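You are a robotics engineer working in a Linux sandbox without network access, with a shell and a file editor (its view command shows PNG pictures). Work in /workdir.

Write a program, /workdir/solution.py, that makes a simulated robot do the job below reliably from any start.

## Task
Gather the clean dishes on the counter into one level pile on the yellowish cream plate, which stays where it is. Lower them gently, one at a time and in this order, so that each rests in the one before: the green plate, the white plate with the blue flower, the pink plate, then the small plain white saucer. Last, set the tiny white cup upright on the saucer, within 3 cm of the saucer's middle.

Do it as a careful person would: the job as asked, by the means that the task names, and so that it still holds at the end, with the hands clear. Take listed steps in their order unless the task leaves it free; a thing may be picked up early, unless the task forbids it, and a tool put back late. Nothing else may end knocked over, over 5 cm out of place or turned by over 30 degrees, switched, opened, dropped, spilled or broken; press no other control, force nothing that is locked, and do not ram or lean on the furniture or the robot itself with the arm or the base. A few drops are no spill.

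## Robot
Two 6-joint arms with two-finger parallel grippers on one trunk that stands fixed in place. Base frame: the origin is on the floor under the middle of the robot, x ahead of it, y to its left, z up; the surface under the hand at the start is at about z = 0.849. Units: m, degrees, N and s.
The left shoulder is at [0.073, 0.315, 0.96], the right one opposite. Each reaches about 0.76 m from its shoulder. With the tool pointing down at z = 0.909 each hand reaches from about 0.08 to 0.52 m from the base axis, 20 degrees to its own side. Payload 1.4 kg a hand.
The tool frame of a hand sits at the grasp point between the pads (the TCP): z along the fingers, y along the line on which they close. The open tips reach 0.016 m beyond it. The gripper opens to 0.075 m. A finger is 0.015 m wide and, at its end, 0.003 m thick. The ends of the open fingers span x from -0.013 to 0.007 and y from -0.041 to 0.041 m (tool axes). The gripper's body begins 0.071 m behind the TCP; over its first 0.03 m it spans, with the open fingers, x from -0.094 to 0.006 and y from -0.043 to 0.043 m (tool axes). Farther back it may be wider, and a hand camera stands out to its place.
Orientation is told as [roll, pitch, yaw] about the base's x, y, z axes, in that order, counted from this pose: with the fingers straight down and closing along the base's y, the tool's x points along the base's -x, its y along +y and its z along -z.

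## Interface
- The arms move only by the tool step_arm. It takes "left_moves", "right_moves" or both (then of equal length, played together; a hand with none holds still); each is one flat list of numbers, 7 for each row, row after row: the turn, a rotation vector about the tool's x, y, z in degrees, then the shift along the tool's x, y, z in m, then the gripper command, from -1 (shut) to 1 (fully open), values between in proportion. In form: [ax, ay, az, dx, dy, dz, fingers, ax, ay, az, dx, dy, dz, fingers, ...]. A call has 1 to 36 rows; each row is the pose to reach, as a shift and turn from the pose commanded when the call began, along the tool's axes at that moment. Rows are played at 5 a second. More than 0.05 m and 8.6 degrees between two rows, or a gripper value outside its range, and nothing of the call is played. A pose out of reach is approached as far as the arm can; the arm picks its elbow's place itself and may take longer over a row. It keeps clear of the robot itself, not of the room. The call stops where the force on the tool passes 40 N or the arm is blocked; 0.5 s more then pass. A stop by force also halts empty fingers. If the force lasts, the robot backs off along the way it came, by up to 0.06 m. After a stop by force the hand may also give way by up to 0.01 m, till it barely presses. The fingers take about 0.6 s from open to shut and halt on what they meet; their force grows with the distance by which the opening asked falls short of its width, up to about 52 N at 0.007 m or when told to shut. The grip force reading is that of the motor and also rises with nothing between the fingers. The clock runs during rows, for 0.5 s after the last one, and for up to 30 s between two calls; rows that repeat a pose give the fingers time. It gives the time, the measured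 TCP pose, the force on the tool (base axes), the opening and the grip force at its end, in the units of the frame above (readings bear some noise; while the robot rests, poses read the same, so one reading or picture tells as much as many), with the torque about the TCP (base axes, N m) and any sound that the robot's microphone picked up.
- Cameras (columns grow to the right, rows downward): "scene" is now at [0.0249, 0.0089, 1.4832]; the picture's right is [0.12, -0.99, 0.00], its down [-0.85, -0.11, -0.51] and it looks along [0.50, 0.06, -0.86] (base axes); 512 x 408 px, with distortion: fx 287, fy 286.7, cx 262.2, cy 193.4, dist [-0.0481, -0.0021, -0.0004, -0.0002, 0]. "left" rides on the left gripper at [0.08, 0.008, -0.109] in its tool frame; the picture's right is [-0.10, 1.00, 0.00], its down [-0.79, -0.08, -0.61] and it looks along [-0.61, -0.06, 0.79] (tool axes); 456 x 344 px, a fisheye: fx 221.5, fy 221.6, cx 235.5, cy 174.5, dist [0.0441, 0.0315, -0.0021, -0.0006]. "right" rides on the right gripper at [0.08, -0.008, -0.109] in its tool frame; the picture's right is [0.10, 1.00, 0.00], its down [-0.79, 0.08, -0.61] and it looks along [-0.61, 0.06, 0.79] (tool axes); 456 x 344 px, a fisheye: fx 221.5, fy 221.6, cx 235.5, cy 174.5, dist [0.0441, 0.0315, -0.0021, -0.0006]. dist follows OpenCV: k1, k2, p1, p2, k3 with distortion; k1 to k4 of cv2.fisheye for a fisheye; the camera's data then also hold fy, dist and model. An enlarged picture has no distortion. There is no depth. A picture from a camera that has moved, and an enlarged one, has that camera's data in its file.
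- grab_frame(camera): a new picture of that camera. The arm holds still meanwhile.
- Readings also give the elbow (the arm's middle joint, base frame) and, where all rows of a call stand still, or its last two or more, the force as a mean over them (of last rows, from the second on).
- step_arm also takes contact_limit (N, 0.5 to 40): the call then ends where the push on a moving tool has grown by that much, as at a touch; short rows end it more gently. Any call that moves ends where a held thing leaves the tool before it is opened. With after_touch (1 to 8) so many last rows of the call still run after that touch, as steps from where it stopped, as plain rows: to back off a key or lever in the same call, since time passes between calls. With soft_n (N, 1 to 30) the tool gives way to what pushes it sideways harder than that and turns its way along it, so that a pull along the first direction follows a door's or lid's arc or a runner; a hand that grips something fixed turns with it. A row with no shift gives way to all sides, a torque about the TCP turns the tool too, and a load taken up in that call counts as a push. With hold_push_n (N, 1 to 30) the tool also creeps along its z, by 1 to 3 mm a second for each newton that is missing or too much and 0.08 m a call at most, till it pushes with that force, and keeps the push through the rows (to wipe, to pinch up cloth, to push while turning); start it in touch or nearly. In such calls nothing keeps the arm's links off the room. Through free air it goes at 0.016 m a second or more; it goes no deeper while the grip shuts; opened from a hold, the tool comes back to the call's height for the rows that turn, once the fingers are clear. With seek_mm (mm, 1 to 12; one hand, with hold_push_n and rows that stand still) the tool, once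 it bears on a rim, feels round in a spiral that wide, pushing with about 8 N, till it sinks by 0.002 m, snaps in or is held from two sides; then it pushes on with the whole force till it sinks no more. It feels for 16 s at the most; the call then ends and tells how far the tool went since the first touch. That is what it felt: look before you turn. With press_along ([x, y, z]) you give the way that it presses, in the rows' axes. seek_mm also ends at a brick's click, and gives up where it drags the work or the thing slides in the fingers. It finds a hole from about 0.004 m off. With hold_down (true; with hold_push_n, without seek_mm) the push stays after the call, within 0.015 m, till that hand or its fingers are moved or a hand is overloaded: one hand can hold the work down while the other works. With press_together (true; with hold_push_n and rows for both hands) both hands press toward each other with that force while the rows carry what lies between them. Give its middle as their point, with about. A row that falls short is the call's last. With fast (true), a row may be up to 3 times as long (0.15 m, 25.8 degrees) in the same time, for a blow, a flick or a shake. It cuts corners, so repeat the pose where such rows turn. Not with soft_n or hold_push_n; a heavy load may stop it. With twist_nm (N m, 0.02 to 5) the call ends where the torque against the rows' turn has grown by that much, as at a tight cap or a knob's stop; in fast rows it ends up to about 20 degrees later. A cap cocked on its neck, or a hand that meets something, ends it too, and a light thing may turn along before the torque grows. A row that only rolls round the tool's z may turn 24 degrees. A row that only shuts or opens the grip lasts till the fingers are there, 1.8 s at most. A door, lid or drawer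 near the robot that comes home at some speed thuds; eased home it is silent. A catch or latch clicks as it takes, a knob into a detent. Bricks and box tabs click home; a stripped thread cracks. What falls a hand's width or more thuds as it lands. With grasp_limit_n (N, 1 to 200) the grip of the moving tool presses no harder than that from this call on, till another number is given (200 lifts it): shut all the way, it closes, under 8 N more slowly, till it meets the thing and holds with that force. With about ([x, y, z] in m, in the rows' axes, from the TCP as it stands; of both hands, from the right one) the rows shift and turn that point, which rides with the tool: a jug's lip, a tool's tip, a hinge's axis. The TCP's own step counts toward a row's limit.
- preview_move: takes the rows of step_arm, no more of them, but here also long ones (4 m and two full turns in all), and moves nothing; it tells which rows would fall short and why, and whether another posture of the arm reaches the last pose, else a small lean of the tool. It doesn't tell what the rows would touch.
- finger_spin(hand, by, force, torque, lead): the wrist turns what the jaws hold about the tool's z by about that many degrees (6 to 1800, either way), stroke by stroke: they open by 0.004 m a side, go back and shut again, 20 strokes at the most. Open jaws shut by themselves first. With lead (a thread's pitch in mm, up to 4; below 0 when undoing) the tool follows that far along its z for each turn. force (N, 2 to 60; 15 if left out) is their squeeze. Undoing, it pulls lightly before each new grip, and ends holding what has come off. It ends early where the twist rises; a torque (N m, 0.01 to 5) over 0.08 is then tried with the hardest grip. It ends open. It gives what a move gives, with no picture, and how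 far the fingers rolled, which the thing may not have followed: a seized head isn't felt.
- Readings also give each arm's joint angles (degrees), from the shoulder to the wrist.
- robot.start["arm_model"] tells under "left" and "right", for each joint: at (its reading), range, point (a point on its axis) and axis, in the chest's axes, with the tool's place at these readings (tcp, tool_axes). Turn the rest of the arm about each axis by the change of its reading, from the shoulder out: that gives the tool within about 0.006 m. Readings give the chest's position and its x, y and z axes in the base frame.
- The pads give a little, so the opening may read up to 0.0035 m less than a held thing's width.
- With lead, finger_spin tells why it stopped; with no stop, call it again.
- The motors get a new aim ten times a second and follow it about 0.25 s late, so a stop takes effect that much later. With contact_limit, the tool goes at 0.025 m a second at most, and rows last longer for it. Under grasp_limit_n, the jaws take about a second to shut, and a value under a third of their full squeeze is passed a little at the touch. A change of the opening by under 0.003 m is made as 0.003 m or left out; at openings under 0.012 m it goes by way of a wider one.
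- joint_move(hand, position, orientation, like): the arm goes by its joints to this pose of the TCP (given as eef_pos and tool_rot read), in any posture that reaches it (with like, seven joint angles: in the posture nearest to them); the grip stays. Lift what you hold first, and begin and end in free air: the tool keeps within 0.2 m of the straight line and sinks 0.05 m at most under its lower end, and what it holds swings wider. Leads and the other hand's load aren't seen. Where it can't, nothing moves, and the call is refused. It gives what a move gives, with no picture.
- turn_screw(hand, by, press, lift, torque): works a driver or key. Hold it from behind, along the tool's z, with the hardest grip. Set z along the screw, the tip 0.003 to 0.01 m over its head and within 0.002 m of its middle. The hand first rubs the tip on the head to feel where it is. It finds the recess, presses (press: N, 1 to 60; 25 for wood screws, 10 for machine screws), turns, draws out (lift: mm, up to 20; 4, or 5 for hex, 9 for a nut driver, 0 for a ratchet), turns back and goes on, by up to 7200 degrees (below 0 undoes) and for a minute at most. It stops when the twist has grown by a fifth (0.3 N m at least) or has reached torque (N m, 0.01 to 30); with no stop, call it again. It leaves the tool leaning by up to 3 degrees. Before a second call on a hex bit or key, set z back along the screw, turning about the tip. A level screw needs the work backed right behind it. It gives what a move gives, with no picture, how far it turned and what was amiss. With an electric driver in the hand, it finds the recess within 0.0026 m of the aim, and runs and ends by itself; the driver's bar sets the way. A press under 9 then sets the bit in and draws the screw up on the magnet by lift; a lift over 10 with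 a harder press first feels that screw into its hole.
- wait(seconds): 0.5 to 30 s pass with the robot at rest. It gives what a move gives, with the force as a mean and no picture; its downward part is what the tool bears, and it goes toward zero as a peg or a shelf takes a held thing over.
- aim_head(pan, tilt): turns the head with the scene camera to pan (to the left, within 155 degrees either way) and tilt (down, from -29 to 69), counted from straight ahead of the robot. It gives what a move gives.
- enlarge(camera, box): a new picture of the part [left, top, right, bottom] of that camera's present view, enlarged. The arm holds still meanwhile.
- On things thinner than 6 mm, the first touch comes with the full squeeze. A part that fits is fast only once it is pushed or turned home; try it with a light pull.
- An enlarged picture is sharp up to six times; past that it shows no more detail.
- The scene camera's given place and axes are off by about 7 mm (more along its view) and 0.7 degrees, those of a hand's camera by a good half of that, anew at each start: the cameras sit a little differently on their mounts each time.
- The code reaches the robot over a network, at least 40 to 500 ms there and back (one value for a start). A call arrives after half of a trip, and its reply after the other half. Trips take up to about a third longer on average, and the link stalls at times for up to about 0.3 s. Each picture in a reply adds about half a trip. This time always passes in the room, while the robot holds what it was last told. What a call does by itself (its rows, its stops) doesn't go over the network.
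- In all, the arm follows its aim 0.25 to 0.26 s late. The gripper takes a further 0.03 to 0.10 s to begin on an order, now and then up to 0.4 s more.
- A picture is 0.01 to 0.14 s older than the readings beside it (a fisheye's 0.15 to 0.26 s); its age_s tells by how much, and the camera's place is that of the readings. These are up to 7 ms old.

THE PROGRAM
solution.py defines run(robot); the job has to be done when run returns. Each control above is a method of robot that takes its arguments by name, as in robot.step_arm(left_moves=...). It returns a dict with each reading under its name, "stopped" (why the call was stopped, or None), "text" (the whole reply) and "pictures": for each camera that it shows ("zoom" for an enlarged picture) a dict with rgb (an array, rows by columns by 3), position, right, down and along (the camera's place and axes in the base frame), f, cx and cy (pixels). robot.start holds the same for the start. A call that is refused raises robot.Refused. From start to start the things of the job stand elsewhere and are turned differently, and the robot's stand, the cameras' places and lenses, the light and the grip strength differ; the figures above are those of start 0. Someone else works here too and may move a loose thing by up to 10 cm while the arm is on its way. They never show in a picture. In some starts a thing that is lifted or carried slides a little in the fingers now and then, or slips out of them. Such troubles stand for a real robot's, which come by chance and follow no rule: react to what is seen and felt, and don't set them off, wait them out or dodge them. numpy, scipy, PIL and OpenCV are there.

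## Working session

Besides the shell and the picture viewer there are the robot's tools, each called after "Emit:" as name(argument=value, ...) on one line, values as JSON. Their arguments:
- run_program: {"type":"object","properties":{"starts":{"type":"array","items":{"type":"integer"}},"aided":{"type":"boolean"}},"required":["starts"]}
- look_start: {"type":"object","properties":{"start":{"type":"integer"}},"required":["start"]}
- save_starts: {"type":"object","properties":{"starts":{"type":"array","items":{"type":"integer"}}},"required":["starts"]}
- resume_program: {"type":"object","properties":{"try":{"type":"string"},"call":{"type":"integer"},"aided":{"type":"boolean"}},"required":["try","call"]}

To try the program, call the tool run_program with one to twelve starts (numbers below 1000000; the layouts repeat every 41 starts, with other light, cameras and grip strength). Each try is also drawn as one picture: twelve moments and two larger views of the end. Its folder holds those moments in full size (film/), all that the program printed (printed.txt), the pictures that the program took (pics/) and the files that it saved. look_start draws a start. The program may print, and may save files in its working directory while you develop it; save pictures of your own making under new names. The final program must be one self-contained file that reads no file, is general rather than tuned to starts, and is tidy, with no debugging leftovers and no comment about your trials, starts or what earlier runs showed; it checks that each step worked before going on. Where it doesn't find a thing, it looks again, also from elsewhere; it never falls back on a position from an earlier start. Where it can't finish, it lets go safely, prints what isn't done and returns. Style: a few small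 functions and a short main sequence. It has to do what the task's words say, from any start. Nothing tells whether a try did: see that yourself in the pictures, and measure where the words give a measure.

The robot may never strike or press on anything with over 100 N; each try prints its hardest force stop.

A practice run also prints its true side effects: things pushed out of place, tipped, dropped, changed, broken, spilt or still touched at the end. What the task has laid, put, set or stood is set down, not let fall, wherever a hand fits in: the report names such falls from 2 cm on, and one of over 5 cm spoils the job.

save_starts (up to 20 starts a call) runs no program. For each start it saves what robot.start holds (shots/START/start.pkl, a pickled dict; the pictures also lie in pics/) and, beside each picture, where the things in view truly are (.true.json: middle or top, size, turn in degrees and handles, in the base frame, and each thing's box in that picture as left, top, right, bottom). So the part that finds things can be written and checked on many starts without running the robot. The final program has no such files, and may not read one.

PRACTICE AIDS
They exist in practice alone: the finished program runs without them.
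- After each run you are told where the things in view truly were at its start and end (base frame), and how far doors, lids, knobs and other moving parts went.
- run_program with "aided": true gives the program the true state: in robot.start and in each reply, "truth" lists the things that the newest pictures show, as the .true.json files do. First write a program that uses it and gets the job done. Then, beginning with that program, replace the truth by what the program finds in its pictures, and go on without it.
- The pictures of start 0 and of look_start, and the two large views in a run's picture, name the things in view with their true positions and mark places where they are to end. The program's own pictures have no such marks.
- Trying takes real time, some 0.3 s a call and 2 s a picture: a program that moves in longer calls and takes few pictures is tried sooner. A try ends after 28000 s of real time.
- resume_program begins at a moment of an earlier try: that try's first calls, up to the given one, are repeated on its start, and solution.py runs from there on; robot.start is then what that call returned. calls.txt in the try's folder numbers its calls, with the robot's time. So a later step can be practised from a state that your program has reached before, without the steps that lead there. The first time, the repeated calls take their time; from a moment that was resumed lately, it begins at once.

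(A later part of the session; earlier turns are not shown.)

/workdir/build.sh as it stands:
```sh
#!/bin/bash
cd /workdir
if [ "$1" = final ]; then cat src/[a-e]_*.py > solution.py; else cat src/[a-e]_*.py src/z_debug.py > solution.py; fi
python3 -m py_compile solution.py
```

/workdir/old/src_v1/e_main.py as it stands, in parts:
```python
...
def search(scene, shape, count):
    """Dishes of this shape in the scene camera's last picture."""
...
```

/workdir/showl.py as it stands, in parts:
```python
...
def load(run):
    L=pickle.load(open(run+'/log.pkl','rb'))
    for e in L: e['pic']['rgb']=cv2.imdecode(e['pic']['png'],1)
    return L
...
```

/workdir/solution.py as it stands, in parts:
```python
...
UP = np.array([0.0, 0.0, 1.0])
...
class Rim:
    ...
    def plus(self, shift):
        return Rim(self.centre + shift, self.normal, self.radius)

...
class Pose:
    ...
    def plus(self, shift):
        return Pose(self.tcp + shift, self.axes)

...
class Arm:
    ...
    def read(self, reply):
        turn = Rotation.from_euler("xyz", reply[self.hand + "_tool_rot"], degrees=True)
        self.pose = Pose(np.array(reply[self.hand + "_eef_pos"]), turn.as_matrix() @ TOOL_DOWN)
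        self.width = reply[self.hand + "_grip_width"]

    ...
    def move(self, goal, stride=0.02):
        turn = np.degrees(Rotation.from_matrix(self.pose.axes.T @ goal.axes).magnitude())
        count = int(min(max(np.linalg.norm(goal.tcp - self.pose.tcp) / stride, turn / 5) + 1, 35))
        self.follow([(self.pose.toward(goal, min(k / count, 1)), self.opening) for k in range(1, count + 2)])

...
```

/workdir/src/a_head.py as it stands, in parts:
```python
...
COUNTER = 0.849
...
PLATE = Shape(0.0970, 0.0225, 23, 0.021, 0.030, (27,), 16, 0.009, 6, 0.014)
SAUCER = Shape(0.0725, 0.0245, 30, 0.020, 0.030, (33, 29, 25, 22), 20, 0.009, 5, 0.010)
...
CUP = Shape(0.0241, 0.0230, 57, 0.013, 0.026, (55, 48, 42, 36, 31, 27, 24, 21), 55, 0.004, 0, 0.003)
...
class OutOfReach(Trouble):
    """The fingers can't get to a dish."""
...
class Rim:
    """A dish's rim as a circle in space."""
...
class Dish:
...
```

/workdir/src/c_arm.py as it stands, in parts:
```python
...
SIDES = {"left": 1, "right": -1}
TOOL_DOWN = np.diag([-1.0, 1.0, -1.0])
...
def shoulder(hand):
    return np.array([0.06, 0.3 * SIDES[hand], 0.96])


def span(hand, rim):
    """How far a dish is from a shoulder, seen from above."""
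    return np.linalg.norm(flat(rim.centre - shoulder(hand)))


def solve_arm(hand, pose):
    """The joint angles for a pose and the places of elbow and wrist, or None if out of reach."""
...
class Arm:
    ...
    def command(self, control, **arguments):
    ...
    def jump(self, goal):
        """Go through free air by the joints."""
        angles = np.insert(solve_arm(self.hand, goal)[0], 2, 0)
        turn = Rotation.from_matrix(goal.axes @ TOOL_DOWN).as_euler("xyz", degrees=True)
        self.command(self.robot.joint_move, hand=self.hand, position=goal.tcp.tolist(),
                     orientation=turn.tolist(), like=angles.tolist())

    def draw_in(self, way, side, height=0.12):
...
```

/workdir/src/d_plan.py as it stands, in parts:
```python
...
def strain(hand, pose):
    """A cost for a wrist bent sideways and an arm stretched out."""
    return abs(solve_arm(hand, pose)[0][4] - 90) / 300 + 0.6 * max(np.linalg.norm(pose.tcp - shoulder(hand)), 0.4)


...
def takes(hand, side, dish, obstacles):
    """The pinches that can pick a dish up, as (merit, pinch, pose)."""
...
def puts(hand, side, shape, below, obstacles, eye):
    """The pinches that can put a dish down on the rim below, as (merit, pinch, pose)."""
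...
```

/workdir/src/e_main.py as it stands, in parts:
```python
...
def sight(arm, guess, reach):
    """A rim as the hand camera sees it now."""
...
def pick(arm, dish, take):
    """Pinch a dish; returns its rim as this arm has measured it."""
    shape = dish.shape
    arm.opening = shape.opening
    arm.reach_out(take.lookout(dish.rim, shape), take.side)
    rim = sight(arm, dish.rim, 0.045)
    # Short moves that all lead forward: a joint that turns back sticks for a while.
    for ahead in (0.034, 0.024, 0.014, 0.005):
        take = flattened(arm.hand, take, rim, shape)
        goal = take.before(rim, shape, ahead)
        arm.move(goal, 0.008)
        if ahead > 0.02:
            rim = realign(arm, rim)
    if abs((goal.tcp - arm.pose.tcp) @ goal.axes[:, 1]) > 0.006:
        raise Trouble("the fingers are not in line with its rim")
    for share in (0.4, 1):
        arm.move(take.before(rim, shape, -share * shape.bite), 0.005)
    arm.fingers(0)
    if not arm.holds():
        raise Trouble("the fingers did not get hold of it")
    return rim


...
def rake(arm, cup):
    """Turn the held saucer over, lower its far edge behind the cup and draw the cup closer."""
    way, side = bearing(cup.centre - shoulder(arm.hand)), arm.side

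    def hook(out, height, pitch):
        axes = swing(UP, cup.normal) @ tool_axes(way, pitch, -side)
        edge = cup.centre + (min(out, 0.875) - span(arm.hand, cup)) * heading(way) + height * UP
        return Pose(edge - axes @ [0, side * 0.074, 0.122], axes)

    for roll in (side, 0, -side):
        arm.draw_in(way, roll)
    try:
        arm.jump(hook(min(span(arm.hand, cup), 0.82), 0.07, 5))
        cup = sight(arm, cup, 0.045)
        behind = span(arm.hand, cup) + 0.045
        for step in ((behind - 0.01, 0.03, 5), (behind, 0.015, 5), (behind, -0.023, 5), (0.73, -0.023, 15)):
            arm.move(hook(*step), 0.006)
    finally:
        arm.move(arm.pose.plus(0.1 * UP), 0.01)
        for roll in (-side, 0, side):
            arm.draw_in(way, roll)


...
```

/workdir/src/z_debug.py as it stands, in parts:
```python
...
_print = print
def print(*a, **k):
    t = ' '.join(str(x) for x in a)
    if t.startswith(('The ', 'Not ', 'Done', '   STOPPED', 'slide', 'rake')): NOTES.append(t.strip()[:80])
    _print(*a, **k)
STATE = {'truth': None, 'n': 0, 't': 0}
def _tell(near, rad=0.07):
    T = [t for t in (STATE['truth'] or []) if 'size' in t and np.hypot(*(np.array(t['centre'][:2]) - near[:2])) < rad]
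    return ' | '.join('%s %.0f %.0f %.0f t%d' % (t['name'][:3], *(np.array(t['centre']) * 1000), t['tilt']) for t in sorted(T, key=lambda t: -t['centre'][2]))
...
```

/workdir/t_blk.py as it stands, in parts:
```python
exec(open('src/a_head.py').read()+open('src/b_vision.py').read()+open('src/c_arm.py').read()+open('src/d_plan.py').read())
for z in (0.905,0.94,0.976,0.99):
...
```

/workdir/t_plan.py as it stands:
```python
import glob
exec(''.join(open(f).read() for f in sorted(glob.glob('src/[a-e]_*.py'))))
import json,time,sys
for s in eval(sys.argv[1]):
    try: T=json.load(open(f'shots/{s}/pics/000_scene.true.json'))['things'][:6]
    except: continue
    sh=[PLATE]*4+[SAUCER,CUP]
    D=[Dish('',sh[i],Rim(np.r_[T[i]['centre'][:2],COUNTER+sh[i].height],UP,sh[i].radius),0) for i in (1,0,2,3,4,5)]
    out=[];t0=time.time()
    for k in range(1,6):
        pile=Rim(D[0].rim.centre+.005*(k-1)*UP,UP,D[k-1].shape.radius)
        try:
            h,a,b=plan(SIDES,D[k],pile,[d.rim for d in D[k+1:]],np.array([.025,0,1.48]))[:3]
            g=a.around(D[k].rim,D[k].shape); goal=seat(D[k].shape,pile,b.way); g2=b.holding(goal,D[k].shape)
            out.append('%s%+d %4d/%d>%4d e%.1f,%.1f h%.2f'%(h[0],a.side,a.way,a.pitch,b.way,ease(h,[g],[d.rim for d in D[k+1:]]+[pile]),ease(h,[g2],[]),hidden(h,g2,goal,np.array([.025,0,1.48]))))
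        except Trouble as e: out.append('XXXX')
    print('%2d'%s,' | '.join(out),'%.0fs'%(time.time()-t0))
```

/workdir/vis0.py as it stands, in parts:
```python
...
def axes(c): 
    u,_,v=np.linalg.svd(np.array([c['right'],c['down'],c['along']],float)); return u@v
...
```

```bash
cd /workdir && cp solution.py old/solution_019.py && cat > src/x_lift.py <<'EOF'

def run(robot):
    a = Arm(robot, 'left'); a.opening = 0
    def show(r): _print(r['time'], r['left_eef_pos'], r['left_tool_rot'], r['left_joint angles'], r['left_wrist_force'], r['left_ft_torque'], r['stopped'], 'pitch %.1f' % -np.degrees(np.arcsin(a.pose.axes[2, 2])))
    show(robot.start)
    step = robot.step_arm
    class R:
        Refused = robot.Refused
        def step_arm(s, **k):
            r = step(**k); a.read(r); _print('  rows', len(k['left_moves']) // 7, np.round(k['left_moves'][-7:], 3)); show(r); return r
    a.robot = R()
    goal = a.pose.plus(0.07 * UP)
    for k in range(5):
        try: a.move(goal, 0.008)
        except Trouble as t: _print(t)
        r = robot.grab_frame(camera='scene'); _print(_tell(a.pose.tcp, 0.2) if STATE.update(truth=r.get('truth')) is None else '')
EOF
cat src/[a-e]_*.py src/z_debug.py src/x_lift.py > solution.py
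```

```text
(no output)
```

Emit:
resume_program(try="019_start153", call=141, aided=true)

```text
start 153: the program crashed; ended at 146 s after 0 calls; force stops 0; side effects: plate is still touched; picture: runs/020_start153/film.png
truly, at the start (base frame, m): melamine plate middle [0.543, 0.371, 0.861], turned 87.0 degrees; melamine plate middle [0.515, 0.143, 0.861], turned -172.0 degrees; melamine plate middle [0.512, -0.109, 0.861], turned 2.0 degrees; melamine plate middle [0.521, -0.344, 0.861], turned 91.0 degrees; lime saucer middle [0.838, 0.251, 0.861], turned 158.0 degrees; custard cup middle [0.674, -0.003, 0.861], turned -158.0 degrees; hot water pot switch middle [0.705, -0.542, 0.879], turned to -10.0 degrees (shut -10.0, open 10.0)
truly, at the end (base frame, m): melamine plate middle [0.514, 0.143, 0.866], turned 75.0 degrees; melamine plate middle [0.515, 0.143, 0.861], turned -172.0 degrees; melamine plate middle [0.512, 0.142, 0.871], turned 26.0 degrees; melamine plate middle [0.521, -0.35, 0.866], turned 89.0 degrees; lime saucer middle [0.838, 0.251, 0.861], turned 158.0 degrees; custard cup middle [0.674, -0.003, 0.861], turned -158.0 degrees; hot water pot switch middle [0.705, -0.542, 0.879], turned to -10.0 degrees (shut -10.0, open 10.0); water jug middle [0.561, -0.764, 0.934], turned 140.0 degrees; hot water pot middle [0.78, -0.56, 0.974], turned -90.0 degrees; pot cupboard left door middle [0.427, -0.27, 0.426], turned to 0.0 degrees (shut 0.0, open 105.0)
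truly, parts that move: hot water pot switch turns from -10 (shut) to 10 (open) degrees: -10 at the start, -10 to -10 on the way, -10 at the end; narrow cupboard door turns from 0 (shut) to 105 (open) degrees: 0 at the start, 0 to 0 on the way, 0 at the end; pot cupboard left door turns from 0 (shut) to 105 (open) degrees: 0 at the start, 0 to 0 on the way, 0 at the end
145.4 [0.4546, -0.2885, 0.9054] [69.0, 1.2, -144.8] [61.2, 62.0, 0.0, 63.4, -14.3, 96.4, -88.9] [-3.4, 6.8, 1.3] [0.0, -0.01, 0.03] None pitch 21.0
Traceback (most recent call last):
  File "solution.py", line 996, in run
    try: a.move(goal, 0.008)
         ~~~~~~^^^^^^^^^^^^^
  File "solution.py", line 939, in _m
    _move(self, goal, *a, **k)
    ~~~~~^^^^^^^^^^^^^^^^^^^^^
  File "solution.py", line 440, in move
    self.follow([(self.pose.toward(goal, min(k / count, 1)), self.opening) for k in range(1, count + 2)])
    ~~~~~~~~~~~^^^^^^^^^^^^^^^^^^^^^^^^^^^^^^^^^^^^^^^^^^^^^^^^^^^^^^^^^^^^^^^^^^^^^^^^^^^^^^^^^^^^^^^^^^
  File "solution.py", line 952, in _f
    if PEEK and grip: _peek(self, 'before fingers')
       ^^^^
NameError: name 'PEEK' is not defined
```

```bash
cd /workdir && sed -i 's/^def run(robot):/PEEK = False\ndef run(robot):/' src/x_lift.py && cat src/[a-e]_*.py src/z_debug.py src/x_lift.py > solution.py
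```

```text
(no output)
```

Emit:
resume_program(try="019_start153", call=141, aided=true)

```text
start 153: the program ran to its end; ended at 156 s after 10 calls; force stops 0; side effects: plate is still touched; picture: runs/021_start153/film.png
truly, at the start (base frame, m): melamine plate middle [0.543, 0.371, 0.861], turned 87.0 degrees; melamine plate middle [0.515, 0.143, 0.861], turned -172.0 degrees; melamine plate middle [0.512, -0.109, 0.861], turned 2.0 degrees; melamine plate middle [0.521, -0.344, 0.861], turned 91.0 degrees; lime saucer middle [0.838, 0.251, 0.861], turned 158.0 degrees; custard cup middle [0.674, -0.003, 0.861], turned -158.0 degrees; hot water pot switch middle [0.705, -0.542, 0.879], turned to -10.0 degrees (shut -10.0, open 10.0)
truly, at the end (base frame, m): melamine plate middle [0.514, 0.143, 0.866], turned 75.0 degrees; melamine plate middle [0.515, 0.143, 0.861], turned -172.0 degrees; melamine plate middle [0.512, 0.142, 0.871], turned 26.0 degrees; melamine plate middle [0.522, -0.35, 0.931], turned 89.0 degrees; lime saucer middle [0.838, 0.251, 0.861], turned 158.0 degrees; custard cup middle [0.674, -0.003, 0.861], turned -158.0 degrees; hot water pot switch middle [0.705, -0.542, 0.879], turned to -10.0 degrees (shut -10.0, open 10.0); water jug middle [0.561, -0.764, 0.934], turned 140.0 degrees; hot water pot middle [0.78, -0.56, 0.974], turned -90.0 degrees
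truly, parts that move: hot water pot switch turns from -10 (shut) to 10 (open) degrees: -10 at the start, -10 to -10 on the way, -10 at the end; pot cupboard left door turns from 0 (shut) to 105 (open) degrees: 0 at the start, 0 to 0 on the way, 0 at the end
145.4 [0.4546, -0.2885, 0.9054] [69.0, 1.2, -144.8] [61.2, 62.0, 0.0, 63.4, -14.3, 96.4, -88.9] [-3.4, 6.8, 1.3] [0.0, -0.01, 0.03] None pitch 21.0
  rows 10 [ 0.     0.     0.     0.001  0.065 -0.025 -1.   ]
148.2 [0.4531, -0.284, 0.9364] [64.5, 1.7, -145.0] [61.1, 58.5, 0.0, 58.8, -1.6, 96.3, -88.9] [-1.0, -0.5, -3.5] [0.07, -0.04, 0.0] None pitch 25.5
mel 518 -344 888 t8
  rows 6 [-4.495 -0.014 -0.538 -0.     0.037 -0.013 -1.   ]
150.5 [0.4546, -0.2866, 0.9704] [67.9, 1.1, -144.9] [61.0, 56.3, 0.0, 58.1, -2.1, 96.1, -88.7] [4.7, -7.8, -4.1] [0.23, 0.09, 0.02] None pitch 22.1
mel 519 -349 926 t6
  rows 2 [-1.098  0.13   0.056 -0.001  0.005 -0.    -1.   ]
152.6 [0.4524, -0.2866, 0.9656] [66.7, 1.0, -145.0] [61.2, 56.4, 0.0, 57.8, -0.7, 96.1, -88.5] [0.0, 1.0, -1.4] [0.09, 0.04, 0.0] stopped in row 2 (left hand): the arm was blocked; the commanded pose is now the measured one pitch 23.3
stopped in row 2 (left hand): the arm was blocked; the commanded pose is now the measured one
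mel 519 -347 921 t6
  rows 3 [-2.296  0.261  0.11   0.001  0.01  -0.001 -1.   ]
154.4 [0.4538, -0.2869, 0.9691] [67.7, 1.1, -144.8] [61.2, 56.4, 0.0, 58.0, -2.0, 96.4, -88.6] [1.3, -1.6, -0.5] [0.15, 0.1, 0.01] None pitch 22.3
mel 520 -348 926 t6
  rows 2 [-1.3    0.037  0.093 -0.     0.007 -0.001 -1.   ]
155.9 [0.4546, -0.2886, 0.9726] [69.2, 1.1, -144.7] [61.2, 56.4, 0.0, 58.5, -4.0, 96.5, -88.7] [0.9, -1.4, 0.0] [0.08, 0.14, 0.02] None pitch 20.8
mel 522 -350 931 t6
```

```bash
cd /workdir && cat > t_choice.py <<'EOF'
import glob,re,numpy as np,sys
rows=[]
for f in sorted(glob.glob('runs/01[189]*/printed.txt')):
    L=[l for l in open(f).read().split('\n')]
    for i,l in enumerate(L):
        if l.startswith('plan') and 'plate' in l.split('[')[0] and L[i+1].strip().startswith('('):
            g=re.search(r"\('(\w+)', Pinch\(way=(-?\d+), pitch=(\d+), side=(-?\d)\), Pinch\(way=(-?\d+)",L[i+1]); hand=g.group(1)
            sh=np.array([60,300*(1 if hand=='left' else -1)])
            pk=pu=res=None; tr=''
            for m in L[i+2:]:
                h=re.search(r'find r\d+ H at \[(.*?)\]',m)
                if h and pk is None: pk=np.linalg.norm(np.array(h.group(1).split(),float)[:2]-sh)
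                h=re.search(r'peep r\d+ S at \[(.*?)\]',m)
                if h: pu=np.linalg.norm(np.array(h.group(1).split(),float)[:2]-sh)
                if m.startswith('The '): tr=m[:70]
                h=re.search(r'SHIFT \[(.*?)\]',m)
                if h: res=np.linalg.norm(np.array(h.group(1).split(),float)); break
            rows.append((f[5:-12],l.split()[1],hand,pk or 0,pu or 0,res or 0,tr,g.group(2),g.group(5),g.group(4)))
ok=[r for r in rows if not r[6]]
for hand in ('left','right'):
    for lo,hi in ((0,420),(420,520),(520,650),(650,740),(740,900)):
        a=[r for r in rows if r[2]==hand and lo<=r[3]<hi]; b=[r[5] for r in a if not r[6]]
        if b: print(hand,'pick',lo,hi,len(a),'troubles',len(a)-len(b),'land med %.1f p90 %.1f max %.1f'%(np.median(b),np.percentile(b,90),max(b)))
for hand in ('left','right'):
    for lo,hi in ((0,420),(420,480),(480,560),(560,620),(620,900)):
        b=[r[5] for r in ok if r[2]==hand and lo<=r[4]<hi]
        if b: print(hand,'put',lo,hi,len(b),'land med %.1f p90 %.1f max %.1f'%(np.median(b),np.percentile(b,90),max(b)))
for r in rows:
    if r[6] or r[5]>8: print(r[0],r[1],r[2],'%.0f %.0f %.1f'%r[3:6],*r[6:])
EOF
python3 t_choice.py; cat > t_merit.py <<'EOF'
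import glob
exec(''.join(open(f).read() for f in sorted(glob.glob('src/[a-e]_*.py'))))
import json,sys
eye=np.array([.025,0,1.48])
for s in eval(sys.argv[1]):
    try: T=json.load(open(f'shots/{s}/pics/000_scene.true.json'))['things'][:6]
    except: continue
    sh=[PLATE]*4+[SAUCER,CUP]
    D=[Dish('',sh[i],Rim(np.r_[T[i]['centre'][:2],COUNTER+sh[i].height],UP,sh[i].radius),0) for i in (1,0,2,3,4,5)]
    out=[]
    for k in range(1,4):
        pile=Rim(D[0].rim.centre+.005*(k-1)*UP,UP,D[k-1].shape.radius); others=[d.rim for d in D[k+1:]]
        o=[]
        for hand in SIDES:
            best=max([(a+b-abs(t.way-p.way)/600,a,b) for side in (1,-1) for (a,t,_),(b,p,_) in product(takes(hand,side,D[k],others+[pile]),puts(hand,side,PLATE,pile,others,eye))],default=(-9,0,0))
            o.append('%s%.0f %5.2f(%5.2f %5.2f)'%(hand[0],100*span(hand,D[k].rim),*best))
        out.append(' '.join(o))
    print('%2d'%s,' | '.join(out))
EOF
python3 t_merit.py "range(41)"
```

```text
left pick 0 420 13 troubles 0 land med 3.0 p90 4.6 max 5.3
left pick 420 520 20 troubles 3 land med 2.9 p90 5.5 max 5.6
left pick 520 650 19 troubles 0 land med 4.3 p90 7.1 max 8.8
left pick 650 740 8 troubles 0 land med 4.8 p90 6.7 max 8.0
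left pick 740 900 15 troubles 2 land med 5.4 p90 8.5 max 9.8
right pick 0 420 11 troubles 0 land med 5.3 p90 7.6 max 11.8
right pick 420 520 21 troubles 0 land med 5.2 p90 10.4 max 17.1
right pick 520 650 4 troubles 0 land med 5.4 p90 6.3 max 6.4
right pick 650 740 1 troubles 0 land med 1.0 p90 1.0 max 1.0
right pick 740 900 2 troubles 1 land med 10.0 p90 10.0 max 10.0
left put 0 420 21 land med 3.6 p90 5.6 max 8.8
left put 420 480 43 land med 3.8 p90 7.2 max 9.8
left put 480 560 6 land med 4.7 p90 5.7 max 6.1
right put 420 480 4 land med 6.7 p90 11.8 max 11.8
right put 480 560 8 land med 6.2 p90 8.3 max 10.0
right put 560 620 18 land med 5.1 p90 10.2 max 17.1
right put 620 900 8 land med 5.7 p90 6.5 max 6.7
011_start20 green left 465 0 306.5 The green plate: stopped in row 3 (left hand): the force on the tool p 15 -25 -1
011_start20 green left 465 0 306.9 The green plate: stopped in row 3 (left hand): the force on the tool p 15 -25 -1
011_start20 green left 465 0 306.8 The green plate: stopped in row 9 (left hand): the force on the tool p 15 -25 -1
011_start22 pink right 403 459 11.8  -10 40 1
011_start30 pink left 800 464 9.8  -60 -25 1
011_start8 pink right 508 591 10.4  5 45 1
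018_start24 pink left 799 451 8.7  -60 -45 -1
018_start28 green right 846 0 337.7 The green plate: it is too far off 60 50 -1
018_start29 pink right 434 467 11.6  -20 30 1
018_start34 white left 524 401 8.8  -10 -35 -1
018_start35 pink left 684 461 8.0  -50 -45 -1
018_start38 green right 761 557 10.0  50 55 -1
018_start38 pink right 426 561 17.1  20 45 1
019_start131 pink right 502 584 10.1  5 45 1
019_start142 pink right 454 574 9.2  15 45 1
019_start153 pink left 799 0 491.8 The pink plate: stopped in row 7 (left hand): the arm was blocked; the -55 -25 1
019_start153 pink left 808 0 496.7 The pink plate: stopped in row 6 (left hand): the arm was blocked; the -50 -50 -1
 0 l44  1.13( 0.63  0.59) r91 -9.00( 0.00  0.00) | l57  1.10( 0.70  0.48) r50  1.19( 0.70  0.54) | l72  1.18( 0.61  0.59) r42  1.11( 0.60  0.55)
 2 l45  1.15( 0.64  0.57) r90 -9.00( 0.00  0.00) | l55  1.26( 0.69  0.57) r49  1.17( 0.67  0.50) | l76  1.16( 0.59  0.58) r47  1.11( 0.65  0.50)
 3 l41  1.15( 0.60  0.61) r81  0.86( 0.27  0.61) | l64  1.05( 0.62  0.49) r52  1.30( 0.71  0.63) | l80  1.17( 0.57  0.61) r47  1.22( 0.65  0.63)
 4 l38  1.13( 0.59  0.60) r82  1.11( 0.51  0.60) | l55  1.12( 0.70  0.49) r41  1.12( 0.61  0.60) | l75  1.19( 0.60  0.60) r40  1.17( 0.60  0.62)
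 5 l44  1.21( 0.62  0.63) r83  0.81( 0.24  0.59) | l66  1.26( 0.63  0.64) r46  1.16( 0.65  0.59) | l84 -9.00( 0.00  0.00) r45  1.17( 0.65  0.58)
 6 l41  1.19( 0.61  0.61) r82  1.09( 0.56  0.56) | l65  1.21( 0.60  0.61) r51  1.23( 0.71  0.55) | l85 -9.00( 0.00  0.00) r43  1.10( 0.62  0.55)
 7 l43  1.14( 0.62  0.59) r80  0.31(-0.30  0.63) | l62  1.05( 0.66  0.47) r42  1.14( 0.53  0.63) | l85 -9.00( 0.00  0.00) r44  1.19( 0.64  0.63)
 8 l47  1.19( 0.65  0.61) r83 -9.00( 0.00  0.00) | l60  1.13( 0.66  0.52) r49  1.22( 0.67  0.57) | l79  1.17( 0.56  0.61) r50  1.19( 0.68  0.57)
10 l45  1.11( 0.63  0.57) r95 -9.00( 0.00  0.00) | l55  1.25( 0.70  0.57) r54  1.15( 0.71  0.48) | l67  1.19( 0.64  0.56) r37  1.05( 0.59  0.50)
11 l51  1.22( 0.71  0.61) r83  0.46(-0.15  0.62) | l57  1.17( 0.70  0.55) r36  1.21( 0.57  0.64) | l84 -9.00( 0.00  0.00) r45  1.21( 0.65  0.64)
12 l45  1.17( 0.65  0.62) r84 -9.00( 0.00  0.00) | l64  1.11( 0.62  0.54) r41  1.17( 0.60  0.67) | l83  0.48(-0.14  0.62) r39  1.17( 0.60  0.64)
13 l42  1.14( 0.61  0.60) r84 -9.00( 0.00  0.00) | l57  1.08( 0.69  0.47) r45  1.16( 0.64  0.61) | l73  1.19( 0.61  0.60) r38  1.16( 0.59  0.61)
14 l40  1.13( 0.60  0.60) r83  0.42(-0.18  0.61) | l58  1.09( 0.68  0.48) r44  1.15( 0.62  0.61) | l75  1.18( 0.60  0.60) r40  1.17( 0.60  0.62)
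15 l41  1.17( 0.61  0.61) r81  1.17( 0.56  0.65) | l68  1.19( 0.59  0.62) r46  1.21( 0.64  0.65) | l84 -9.00( 0.00  0.00) r40  1.16( 0.59  0.62)
16 l49  1.21( 0.68  0.59) r89 -9.00( 0.00  0.00) | l56  1.29( 0.71  0.59) r45  1.10( 0.64  0.53) | l74  1.18( 0.60  0.59) r38  1.07( 0.58  0.52)
17 l57  1.21( 0.70  0.56) r90 -9.00( 0.00  0.00) | l64  1.14( 0.61  0.56) r49  1.24( 0.67  0.59) | l83  0.62( 0.02  0.60) r41  1.13( 0.60  0.59)
18 l42  1.22( 0.60  0.63) r78  1.08( 0.58  0.53) | l57  1.29( 0.70  0.63) r43  1.18( 0.62  0.57) | l85 -9.00( 0.00  0.00) r52  1.20( 0.73  0.58)
19 l39  1.12( 0.60  0.59) r80  0.77( 0.17  0.60) | l53  1.11( 0.72  0.48) r42  1.18( 0.61  0.57) | l78  1.17( 0.57  0.61) r45  1.15( 0.65  0.57)
20 l46  1.15( 0.65  0.59) r92 -9.00( 0.00  0.00) | l56  1.22( 0.66  0.59) r54  1.20( 0.72  0.51) | l71  1.19( 0.62  0.59) r40  1.07( 0.60  0.51)
21 l43  1.14( 0.62  0.58) r85 -9.00( 0.00  0.00) | l59  1.11( 0.69  0.50) r53  1.22( 0.72  0.52) | l71  1.20( 0.62  0.59) r40  1.09( 0.60  0.51)
22 l37  1.23( 0.58  0.65) r63  1.22( 0.65  0.61) | l70  1.25( 0.59  0.66) r40  1.12( 0.60  0.61) | l88 -9.00( 0.00  0.00) r40  1.15( 0.61  0.62)
23 l40  1.12( 0.59  0.59) r80  0.95( 0.34  0.62) | l59  1.08( 0.69  0.47) r40  1.22( 0.60  0.62) | l83  1.03( 0.44  0.59) r46  1.20( 0.64  0.63)
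24 l48  1.18( 0.67  0.58) r92 -9.00( 0.00  0.00) | l58  1.18( 0.69  0.54) r47  1.16( 0.67  0.55) | l80  1.14( 0.57  0.59) r38  1.08( 0.60  0.55)
25 l38  1.12( 0.59  0.59) r81  1.02( 0.52  0.52) | l49  1.09( 0.67  0.48) r39  1.15( 0.59  0.56) | l77  1.17( 0.58  0.59) r44  1.14( 0.63  0.56)
26 l41  1.18( 0.60  0.59) r80  1.07( 0.56  0.54) | l65  1.22( 0.66  0.59) r52  1.24( 0.73  0.54) | l80  1.12( 0.56  0.56) r41  1.09( 0.60  0.53)
27 l52  1.27( 0.73  0.61) r90 -9.00( 0.00  0.00) | l57  1.29( 0.70  0.61) r44  1.17( 0.62  0.54) | l85 -9.00( 0.00  0.00) r44  1.11( 0.62  0.55)
28 l42  1.17( 0.62  0.63) r79  1.23( 0.57  0.68) | l60  1.13( 0.64  0.53) r37  1.15( 0.58  0.68) | l82  1.18( 0.56  0.63) r40  1.17( 0.59  0.65)
29 l40  1.18( 0.59  0.60) r72  1.24( 0.62  0.66) | l73  1.22( 0.58  0.65) r42  1.24( 0.62  0.63) | l93 -9.00( 0.00  0.00) r44  1.18( 0.63  0.63)
30 l49  1.28( 0.68  0.63) r83  0.08(-0.45  0.54) | l61  1.27( 0.68  0.63) r49  1.19( 0.68  0.52) | l79  1.14( 0.56  0.63) r46  1.13( 0.65  0.52)
31 l39  1.08( 0.59  0.58) r86 -9.00( 0.00  0.00) | l57  1.10( 0.66  0.50) r45  1.18( 0.64  0.62) | l74  1.18( 0.59  0.60) r41  1.18( 0.61  0.61)
32 l38  1.17( 0.59  0.59) r84 -9.00( 0.00  0.00) | l53  1.30( 0.73  0.62) r43  1.11( 0.62  0.49) | l81  1.13( 0.55  0.62) r51  1.15( 0.70  0.51)
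33 l50  1.21( 0.69  0.59) r82  0.58(-0.04  0.63) | l64  1.14( 0.62  0.56) r45  1.24( 0.63  0.62) | l88 -9.00( 0.00  0.00) r41  1.14( 0.60  0.62)
34 l51  1.16( 0.70  0.57) r98 -9.00( 0.00  0.00) | l52  1.16( 0.63  0.57) r62 -9.00( 0.00  0.00) | l57  1.26( 0.70  0.56) r38 -9.00( 0.00  0.00)
35 l46  1.19( 0.64  0.59) r88 -9.00( 0.00  0.00) | l61  1.21( 0.67  0.57) r58  1.16( 0.67  0.52) | l68  1.21( 0.63  0.59) r39  1.06( 0.59  0.50)
36 l41  1.16( 0.60  0.62) r80  1.17( 0.53  0.64) | l66  1.06( 0.62  0.49) r46  1.20( 0.65  0.64) | l84 -9.00( 0.00  0.00) r39  1.16( 0.59  0.64)
38 l38  1.15( 0.60  0.61) r77  1.15( 0.52  0.63) | l60  1.06( 0.63  0.48) r48  1.22( 0.66  0.63) | l76  1.19( 0.59  0.61) r43  1.21( 0.63  0.63)
39 l47  1.18( 0.67  0.60) r92 -9.00( 0.00  0.00) | l57  1.15( 0.70  0.52) r49  1.20( 0.66  0.54) | l79  1.17( 0.58  0.60) r48  1.15( 0.66  0.54)
```

```bash
cd /workdir && rm -rf old/src_v5 && cp -r src old/src_v5 && python3 - <<'EOF'
import re
def sub(path, a, b):
    s=open(path).read(); assert s.count(a)==1,(path,a,s.count(a)); open(path,'w').write(s.replace(a,b))
sub('src/d_plan.py','''    """A cost for a wrist bent sideways and an arm stretched out."""
    return abs(solve_arm(hand, pose)[0][4] - 90) / 300 + 0.6 * max(np.linalg.norm(pose.tcp - shoulder(hand)), 0.4)
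''','''    """A cost for a wrist bent sideways and an arm stretched out, where it sags under a load."""
    bend, stretch = abs(solve_arm(hand, pose)[0][4] - 90), np.linalg.norm(pose.tcp - shoulder(hand))
    return bend / 300 + 0.6 * max(stretch, 0.4) + max(stretch - 0.62, 0)
''')
sub('src/c_arm.py','''        angles = np.insert(solve_arm(self.hand, goal)[0], 2, 0)
        turn = Rotation.from_matrix(goal.axes @ TOOL_DOWN).as_euler("xyz", degrees=True)
        self.command(self.robot.joint_move, hand=self.hand, position=goal.tcp.tolist(),
                     orientation=turn.tolist(), like=angles.tolist())
''','''        solved = solve_arm(self.hand, goal)
        if solved is None:
            raise OutOfReach("it is too far off")
        turn = Rotation.from_matrix(goal.axes @ TOOL_DOWN).as_euler("xyz", degrees=True)
        self.command(self.robot.joint_move, hand=self.hand, position=goal.tcp.tolist(),
                     orientation=turn.tolist(), like=np.insert(solved[0], 2, 0).tolist())
''')
sub('src/e_main.py','''    rim = sight(arm, dish.rim, 0.045)
    # Short''','''    rim = sight(arm, dish.rim, 0.045 if len(dish.tried) == 1 else 0.065)
    # Short''')
sub('src/e_main.py','''        cup = sight(arm, cup, 0.045)
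''','''        cup = sight(arm, cup, 0.06)
''')
EOF
python3 t_plan.py "range(41)" > v/plan_new.txt; mkdir -p /tmp/o && cp -r old/src_v5 /tmp/o/src && ln -sfn /workdir/shots /tmp/o/shots && (cd /tmp/o && python3 /workdir/t_plan.py "range(41)" > /workdir/v/plan_old.txt); python3 - <<'EOF'
for a,b in zip(open('/workdir/v/plan_old.txt'),open('/workdir/v/plan_new.txt')):
    A,B=a.split('|'),b.split('|')
    for k,(x,y) in enumerate(zip(A,B)):
        x,y=x.strip(),y.strip()
        if k==4: x,y=x.rsplit(' ',1)[0],y.rsplit(' ',1)[0]
        if x!=y: print(a[:2],k,x,'  ->  ',y)
EOF
```

```text
 2 2 l-1  -50/27> -45 e1.0,1.0 h0.00   ->   r+1   15/27>  40 e1.0,1.0 h0.12
 4 2 l-1  -55/27> -45 e1.0,1.0 h0.00   ->   r+1   20/27>  45 e1.0,1.0 h0.08
14 2 l-1  -55/27> -45 e1.0,1.0 h0.00   ->   r+1   20/27>  45 e1.0,1.0 h0.08
15 0 15 r-1   65/27>  45 e1.0,1.0 h0.08   ->   15 l-1   -5/27> -40 e1.0,1.0 h0.08
19 2 l-1  -50/27> -40 e1.0,1.0 h0.00   ->   r+1   10/27>  50 e1.0,1.0 h0.12
24 2 l-1  -60/27> -50 e1.0,1.0 h0.00   ->   r+1    5/27>  40 e1.0,1.0 h0.12
25 2 l-1  -50/27> -45 e1.0,1.0 h0.00   ->   r+1   15/27>  45 e1.0,1.0 h0.12
26 2 l-1  -55/27> -55 e1.0,1.0 h0.00   ->   r+1   10/27>  35 e1.0,1.0 h0.12
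28 0 28 r-1   60/27>  50 e1.0,1.0 h0.08   ->   28 l-1  -10/27> -55 e1.0,1.0 h0.00
28 2 l-1  -60/27> -55 e1.0,1.0 h0.00   ->   r+1    5/27>  45 e1.0,1.0 h0.08
30 2 l+1  -55/27> -25 e1.0,1.0 h0.12   ->   r+1   10/27>  35 e1.0,1.0 h0.12
31 2 l-1  -50/27> -45 e1.0,1.0 h0.00   ->   r+1   20/27>  45 e1.0,1.0 h0.08
36 0 36 r-1   55/27>  55 e1.0,1.0 h0.08   ->   36 l-1  -10/27> -45 e1.0,1.0 h0.00
39 2 l-1  -50/27> -45 e1.0,1.0 h0.00   ->   r+1   10/27>  40 e1.0,1.0 h0.12
```

```bash
cd /workdir && ./build.sh
```

```text
(no output)
```

Emit:
run_program(starts=[207,209,219,220,224,229,230,231,233,235,236,241])

```text
start 207: the program ran to its end; ended at 275 s after 298 calls; force stops 0; side effects: none; picture: runs/022_start207/film.png
truly, at the start (base frame, m): melamine plate middle [0.458, 0.503, 0.861], turned 29.0 degrees; melamine plate middle [0.489, 0.208, 0.861], turned -5.0 degrees; melamine plate middle [0.484, -0.05, 0.861], turned 18.0 degrees; melamine plate middle [0.529, -0.296, 0.861], turned 177.0 degrees; lime saucer middle [0.694, 0.43, 0.861], turned -1.0 degrees; custard cup middle [0.792, 0.035, 0.861], turned -67.0 degrees; hot water pot switch middle [0.655, -0.492, 0.879], turned to -10.0 degrees (shut -10.0, open 10.0); hot water pot middle [0.73, -0.51, 0.974], turned -90.0 degrees; water jug middle [0.511, -0.714, 0.934], turned 140.0 degrees
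truly, at the end (base frame, m): melamine plate middle [0.488, 0.21, 0.866], turned -7.0 degrees; melamine plate middle [0.489, 0.208, 0.861], turned -5.0 degrees; melamine plate middle [0.486, 0.21, 0.871], turned 16.0 degrees; melamine plate middle [0.49, 0.208, 0.877], turned -144.0 degrees; lime saucer middle [0.493, 0.208, 0.882], turned -17.0 degrees; custard cup middle [0.495, 0.213, 0.885], turned -95.0 degrees; water jug middle [0.511, -0.714, 0.934], turned 140.0 degrees; hot water pot switch middle [0.655, -0.492, 0.879], turned to -10.0 degrees (shut -10.0, open 10.0); mango piece middle [0.494, -0.884, 0.865], turned -90.0 degrees
truly, parts that move: hot water pot switch turns from -10 (shut) to 10 (open) degrees: -10 at the start, -10 to -10 on the way, -10 at the end; hot water pot lid turns from 0 (shut) to 80 (open) degrees: -0 at the start, -0 to -0 on the way, -0 at the end; hot water pump plate slides from 0 (shut) to 22 (open) mm: -0 at the start, -0 to -0 on the way, -0 at the end; narrow cupboard door turns from 0 (shut) to 105 (open) degrees: 0 at the start, 0 to 0 on the way, 0 at the end
                                                                                                                                                                                                                                                                                                                                                                                                                                                                                                                                                                                                                                                                                                                                                                                                                                                                                                                                                                                                                                                                                                                                                                                                                                                                                                               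                                                                                                                                                                                                                                                                                                                                                                                                                                                                                                                                                                                                                                                                                                                                                                                                                                                                                                                                                                                                                                                                                                                                         
SUMMARY The saucer: a dish is not where it was || rake   [call 216, t 186] || Done: the dishes are piled and the cup stands on the saucer.

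start 209: the program ran to its end; ended at 257 s after 259 calls; force stops 0; side effects: none; picture: runs/022_start209/film.png
truly, at the start (base frame, m): melamine plate middle [0.422, 0.431, 0.861], turned 100.0 degrees; melamine plate middle [0.422, 0.146, 0.861], turned 41.0 degrees; melamine plate middle [0.428, -0.113, 0.861], turned -87.0 degrees; melamine plate middle [0.46, -0.33, 0.861], turned 0.0 degrees; lime saucer middle [0.689, 0.339, 0.861], turned -75.0 degrees; custard cup middle [0.766, 0.091, 0.861], turned 87.0 degrees; hot water pot switch middle [0.605, -0.542, 0.879], turned to -10.0 degrees (shut -10.0, open 10.0)
truly, at the end (base frame, m): melamine plate middle [0.42, 0.145, 0.866], turned 63.0 degrees; melamine plate middle [0.422, 0.146, 0.861], turned 41.0 degrees; melamine plate middle [0.425, 0.146, 0.872], turned -31.0 degrees; melamine plate middle [0.428, 0.146, 0.878], turned 26.0 degrees; lime saucer middle [0.43, 0.147, 0.883], turned -131.0 degrees; custard cup middle [0.429, 0.145, 0.886], turned 97.0 degrees; water jug middle [0.461, -0.764, 0.934], turned 140.0 degrees; hot water pot switch middle [0.605, -0.542, 0.879], turned to -10.0 degrees (shut -10.0, open 10.0)
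truly, parts that move: hot water pot switch turns from -10 (shut) to 10 (open) degrees: -10 at the start, -10 to -10 on the way, -10 at the end; narrow cupboard door turns from 0 (shut) to 105 (open) degrees: 0 at the start, 0 to 0 on the way, 0 at the end; hot water pot lid turns from 0 (shut) to 80 (open) degrees: -0 at the start, -0 to -0 on the way, -0 at the end; hot water pump plate slides from 0 (shut) to 22 (open) mm: -0 at the start, -0 to -0 on the way, -0 at the end
                                                                                                                                                                                                                                                                                                                                                                                                                                                                                                                                                                                                                                                                                                                                                                                                                                                                                                                                                                                                                                                                                                                                                                                                                                                                                                                                                                                                                                                                                                                                                                                                                                                                                                                                                                                                                                                                                                                                                                                             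                                                                                                                                                                                                                                                                                                                                                                                                                                                                                                                                 
SUMMARY Done: the dishes are piled and the cup stands on the saucer.

start 219: the program ran to its end; ended at 342 s after 276 calls; force stops 0; side effects: none; picture: runs/022_start219/film.png
truly, at the start (base frame, m): melamine plate middle [0.441, 0.435, 0.861], turned 56.0 degrees; melamine plate middle [0.408, 0.145, 0.861], turned 38.0 degrees; melamine plate middle [0.463, -0.113, 0.861], turned 89.0 degrees; melamine plate middle [0.46, -0.33, 0.861], turned 0.0 degrees; lime saucer middle [0.715, 0.25, 0.861], turned 87.0 degrees; custard cup middle [0.765, -0.001, 0.861], turned -29.0 degrees; hot water pot switch middle [0.605, -0.542, 0.879], turned to -10.0 degrees (shut -10.0, open 10.0)
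truly, at the end (base frame, m): melamine plate middle [0.405, 0.145, 0.866], turned 14.0 degrees; melamine plate middle [0.408, 0.145, 0.861], turned 39.0 degrees; melamine plate middle [0.407, 0.144, 0.871], turned 146.0 degrees; melamine plate middle [0.409, 0.146, 0.877], turned 27.0 degrees; lime saucer middle [0.411, 0.144, 0.882], turned 34.0 degrees; custard cup middle [0.412, 0.146, 0.885], turned -51.0 degrees; water jug middle [0.461, -0.764, 0.934], turned 140.0 degrees; hot water pot switch middle [0.605, -0.542, 0.879], turned to -10.0 degrees (shut -10.0, open 10.0)
truly, parts that move: hot water pot switch turns from -10 (shut) to 10 (open) degrees: -10 at the start, -10 to -10 on the way, -10 at the end; narrow cupboard door turns from 0 (shut) to 105 (open) degrees: 0 at the start, 0 to 0 on the way, 0 at the end; hot water pot lid turns from 0 (shut) to 80 (open) degrees: -0 at the start, -0 to -0 on the way, -0 at the end; hot water pump plate slides from 0 (shut) to 22 (open) mm: -0 at the start, -0 to -0 on the way, -0 at the end
                                                                                                                                                                                                                                                                                                                                                                                                                                                                                                                                                                                                                                                                                                                                                                                                                                                                                                                                                                                                                                                                                                                                                                                                                                                                                                                                                                               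                                                                                                                                                                                                                                                                                                                                                                                                                                                                                                                                                                                                                                                                                                                                                                                                                                                                                                                                                                                                                                                                                                                   
SUMMARY rake   [call 195, t 228] || Done: the dishes are piled and the cup stands on the saucer.

start 220: the program ran to its end; ended at 306 s after 256 calls; force stops 0; side effects: none; picture: runs/022_start220/film.png
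truly, at the start (base frame, m): melamine plate middle [0.458, 0.41, 0.861], turned 157.0 degrees; melamine plate middle [0.434, 0.045, 0.861], turned -9.0 degrees; melamine plate middle [0.513, -0.203, 0.861], turned -109.0 degrees; melamine plate middle [0.421, -0.464, 0.861], turned 81.0 degrees; lime saucer middle [0.71, 0.177, 0.861], turned -43.0 degrees; custard cup middle [0.78, -0.094, 0.861], turned 10.0 degrees; hot water pot switch middle [0.605, -0.642, 0.879], turned to -10.0 degrees (shut -10.0, open 10.0); drainer cover middle [0.589, 0.828, 1.071], turned to -0.0 degrees (shut 0.0, open 112.0)
truly, at the end (base frame, m): melamine plate middle [0.434, 0.046, 0.866], turned 107.0 degrees; melamine plate middle [0.434, 0.045, 0.861], turned -9.0 degrees; melamine plate middle [0.437, 0.044, 0.871], turned -59.0 degrees; melamine plate middle [0.438, 0.045, 0.877], turned 115.0 degrees; lime saucer middle [0.438, 0.044, 0.882], turned -64.0 degrees; custard cup middle [0.441, 0.048, 0.885], turned 20.0 degrees; hot water pot switch middle [0.605, -0.642, 0.879], turned to -10.0 degrees (shut -10.0, open 10.0); water jug middle [0.461, -0.864, 0.934], turned 140.0 degrees; drainer cover middle [0.589, 0.828, 1.071], turned to -0.0 degrees (shut 0.0, open 112.0)
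truly, parts that move: hot water pot switch turns from -10 (shut) to 10 (open) degrees: -10 at the start, -10 to -10 on the way, -10 at the end; drainer cover turns from 0 (shut) to 112 (open) degrees: -0 at the start, -0 to -0 on the way, -0 at the end; hot water pot lid turns from 0 (shut) to 80 (open) degrees: -0 at the start, -0 to -0 on the way, -0 at the end; hot water pump plate slides from 0 (shut) to 22 (open) mm: -0 at the start, -0 to -0 on the way, -0 at the end
                                                                                                                                                                                                                                                                                                                                                                                                                                                                                                                                                                                                                                                                                                                                                                                                                                                                                                                                                                                                                                                                                                                                                                                                                                                                                                                                                                                                                                                                                                                                                                                                                                                                                                                                                                                                                                                                                                                                                                                                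                                                                                                                                                                                                                                                                                                                                                                                                                                                                                                                              
SUMMARY Done: the dishes are piled and the cup stands on the saucer.

start 224: the program ran to its end; ended at 272 s after 278 calls; force stops 0; side effects: none; picture: runs/022_start224/film.png
truly, at the start (base frame, m): melamine plate middle [0.431, 0.412, 0.861], turned 111.0 degrees; melamine plate middle [0.414, 0.166, 0.861], turned -5.0 degrees; melamine plate middle [0.421, -0.093, 0.861], turned 0.0 degrees; melamine plate middle [0.512, -0.338, 0.861], turned 173.0 degrees; lime saucer middle [0.697, 0.331, 0.861], turned 89.0 degrees; custard cup middle [0.797, 0.095, 0.861], turned 80.0 degrees; hot water pot switch middle [0.605, -0.542, 0.879], turned to -10.0 degrees (shut -10.0, open 10.0); hot water pot middle [0.68, -0.56, 0.974], turned -90.0 degrees
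truly, at the end (base frame, m): melamine plate middle [0.41, 0.166, 0.866], turned 73.0 degrees; melamine plate middle [0.414, 0.166, 0.861], turned -5.0 degrees; melamine plate middle [0.407, 0.168, 0.872], turned -7.0 degrees; melamine plate middle [0.407, 0.17, 0.877], turned -154.0 degrees; lime saucer middle [0.406, 0.17, 0.882], turned 26.0 degrees; custard cup middle [0.4, 0.164, 0.885], turned 99.0 degrees; water jug middle [0.461, -0.764, 0.934], turned 140.0 degrees; hot water pot switch middle [0.605, -0.542, 0.879], turned to -10.0 degrees (shut -10.0, open 10.0)
truly, parts that move: hot water pot switch turns from -10 (shut) to 10 (open) degrees: -10 at the start, -10 to -10 on the way, -10 at the end; hot water pot lid turns from 0 (shut) to 80 (open) degrees: -0 at the start, -0 to -0 on the way, -0 at the end; hot water pump plate slides from 0 (shut) to 22 (open) mm: -0 at the start, -0 to -0 on the way, -0 at the end; narrow cupboard door turns from 0 (shut) to 105 (open) degrees: 0 at the start, 0 to 0 on the way, 0 at the end
                                                                                                                                                                                                                                                                                                                                                                                                                                                                                                                                                                                                                                                                                                                                                                                                                                                                                                                                                                                                                                                                                                                                                                                                                                                                                                                                                                                    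                                                                                                                                                                                                                                                                                                                                                                                                                                                                                                                                                                                                                                                                                                                                                                                                                                                                                                                                                                                                                                                                                                              
SUMMARY rake   [call 197, t 180] || Done: the dishes are piled and the cup stands on the saucer.

start 229: the program ran to its end; ended at 292 s after 303 calls; force stops 0; side effects: plate was pushed out of place; picture: runs/022_start229/film.png
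truly, at the start (base frame, m): melamine plate middle [0.497, 0.509, 0.861], turned -162.0 degrees; melamine plate middle [0.476, 0.15, 0.861], turned -78.0 degrees; melamine plate middle [0.485, -0.089, 0.861], turned 178.0 degrees; melamine plate middle [0.425, -0.415, 0.861], turned 101.0 degrees; lime saucer middle [0.763, 0.319, 0.861], turned 44.0 degrees; custard cup middle [0.691, 0.019, 0.861], turned 176.0 degrees; hot water pot switch middle [0.605, -0.542, 0.879], turned to -10.0 degrees (shut -10.0, open 10.0)
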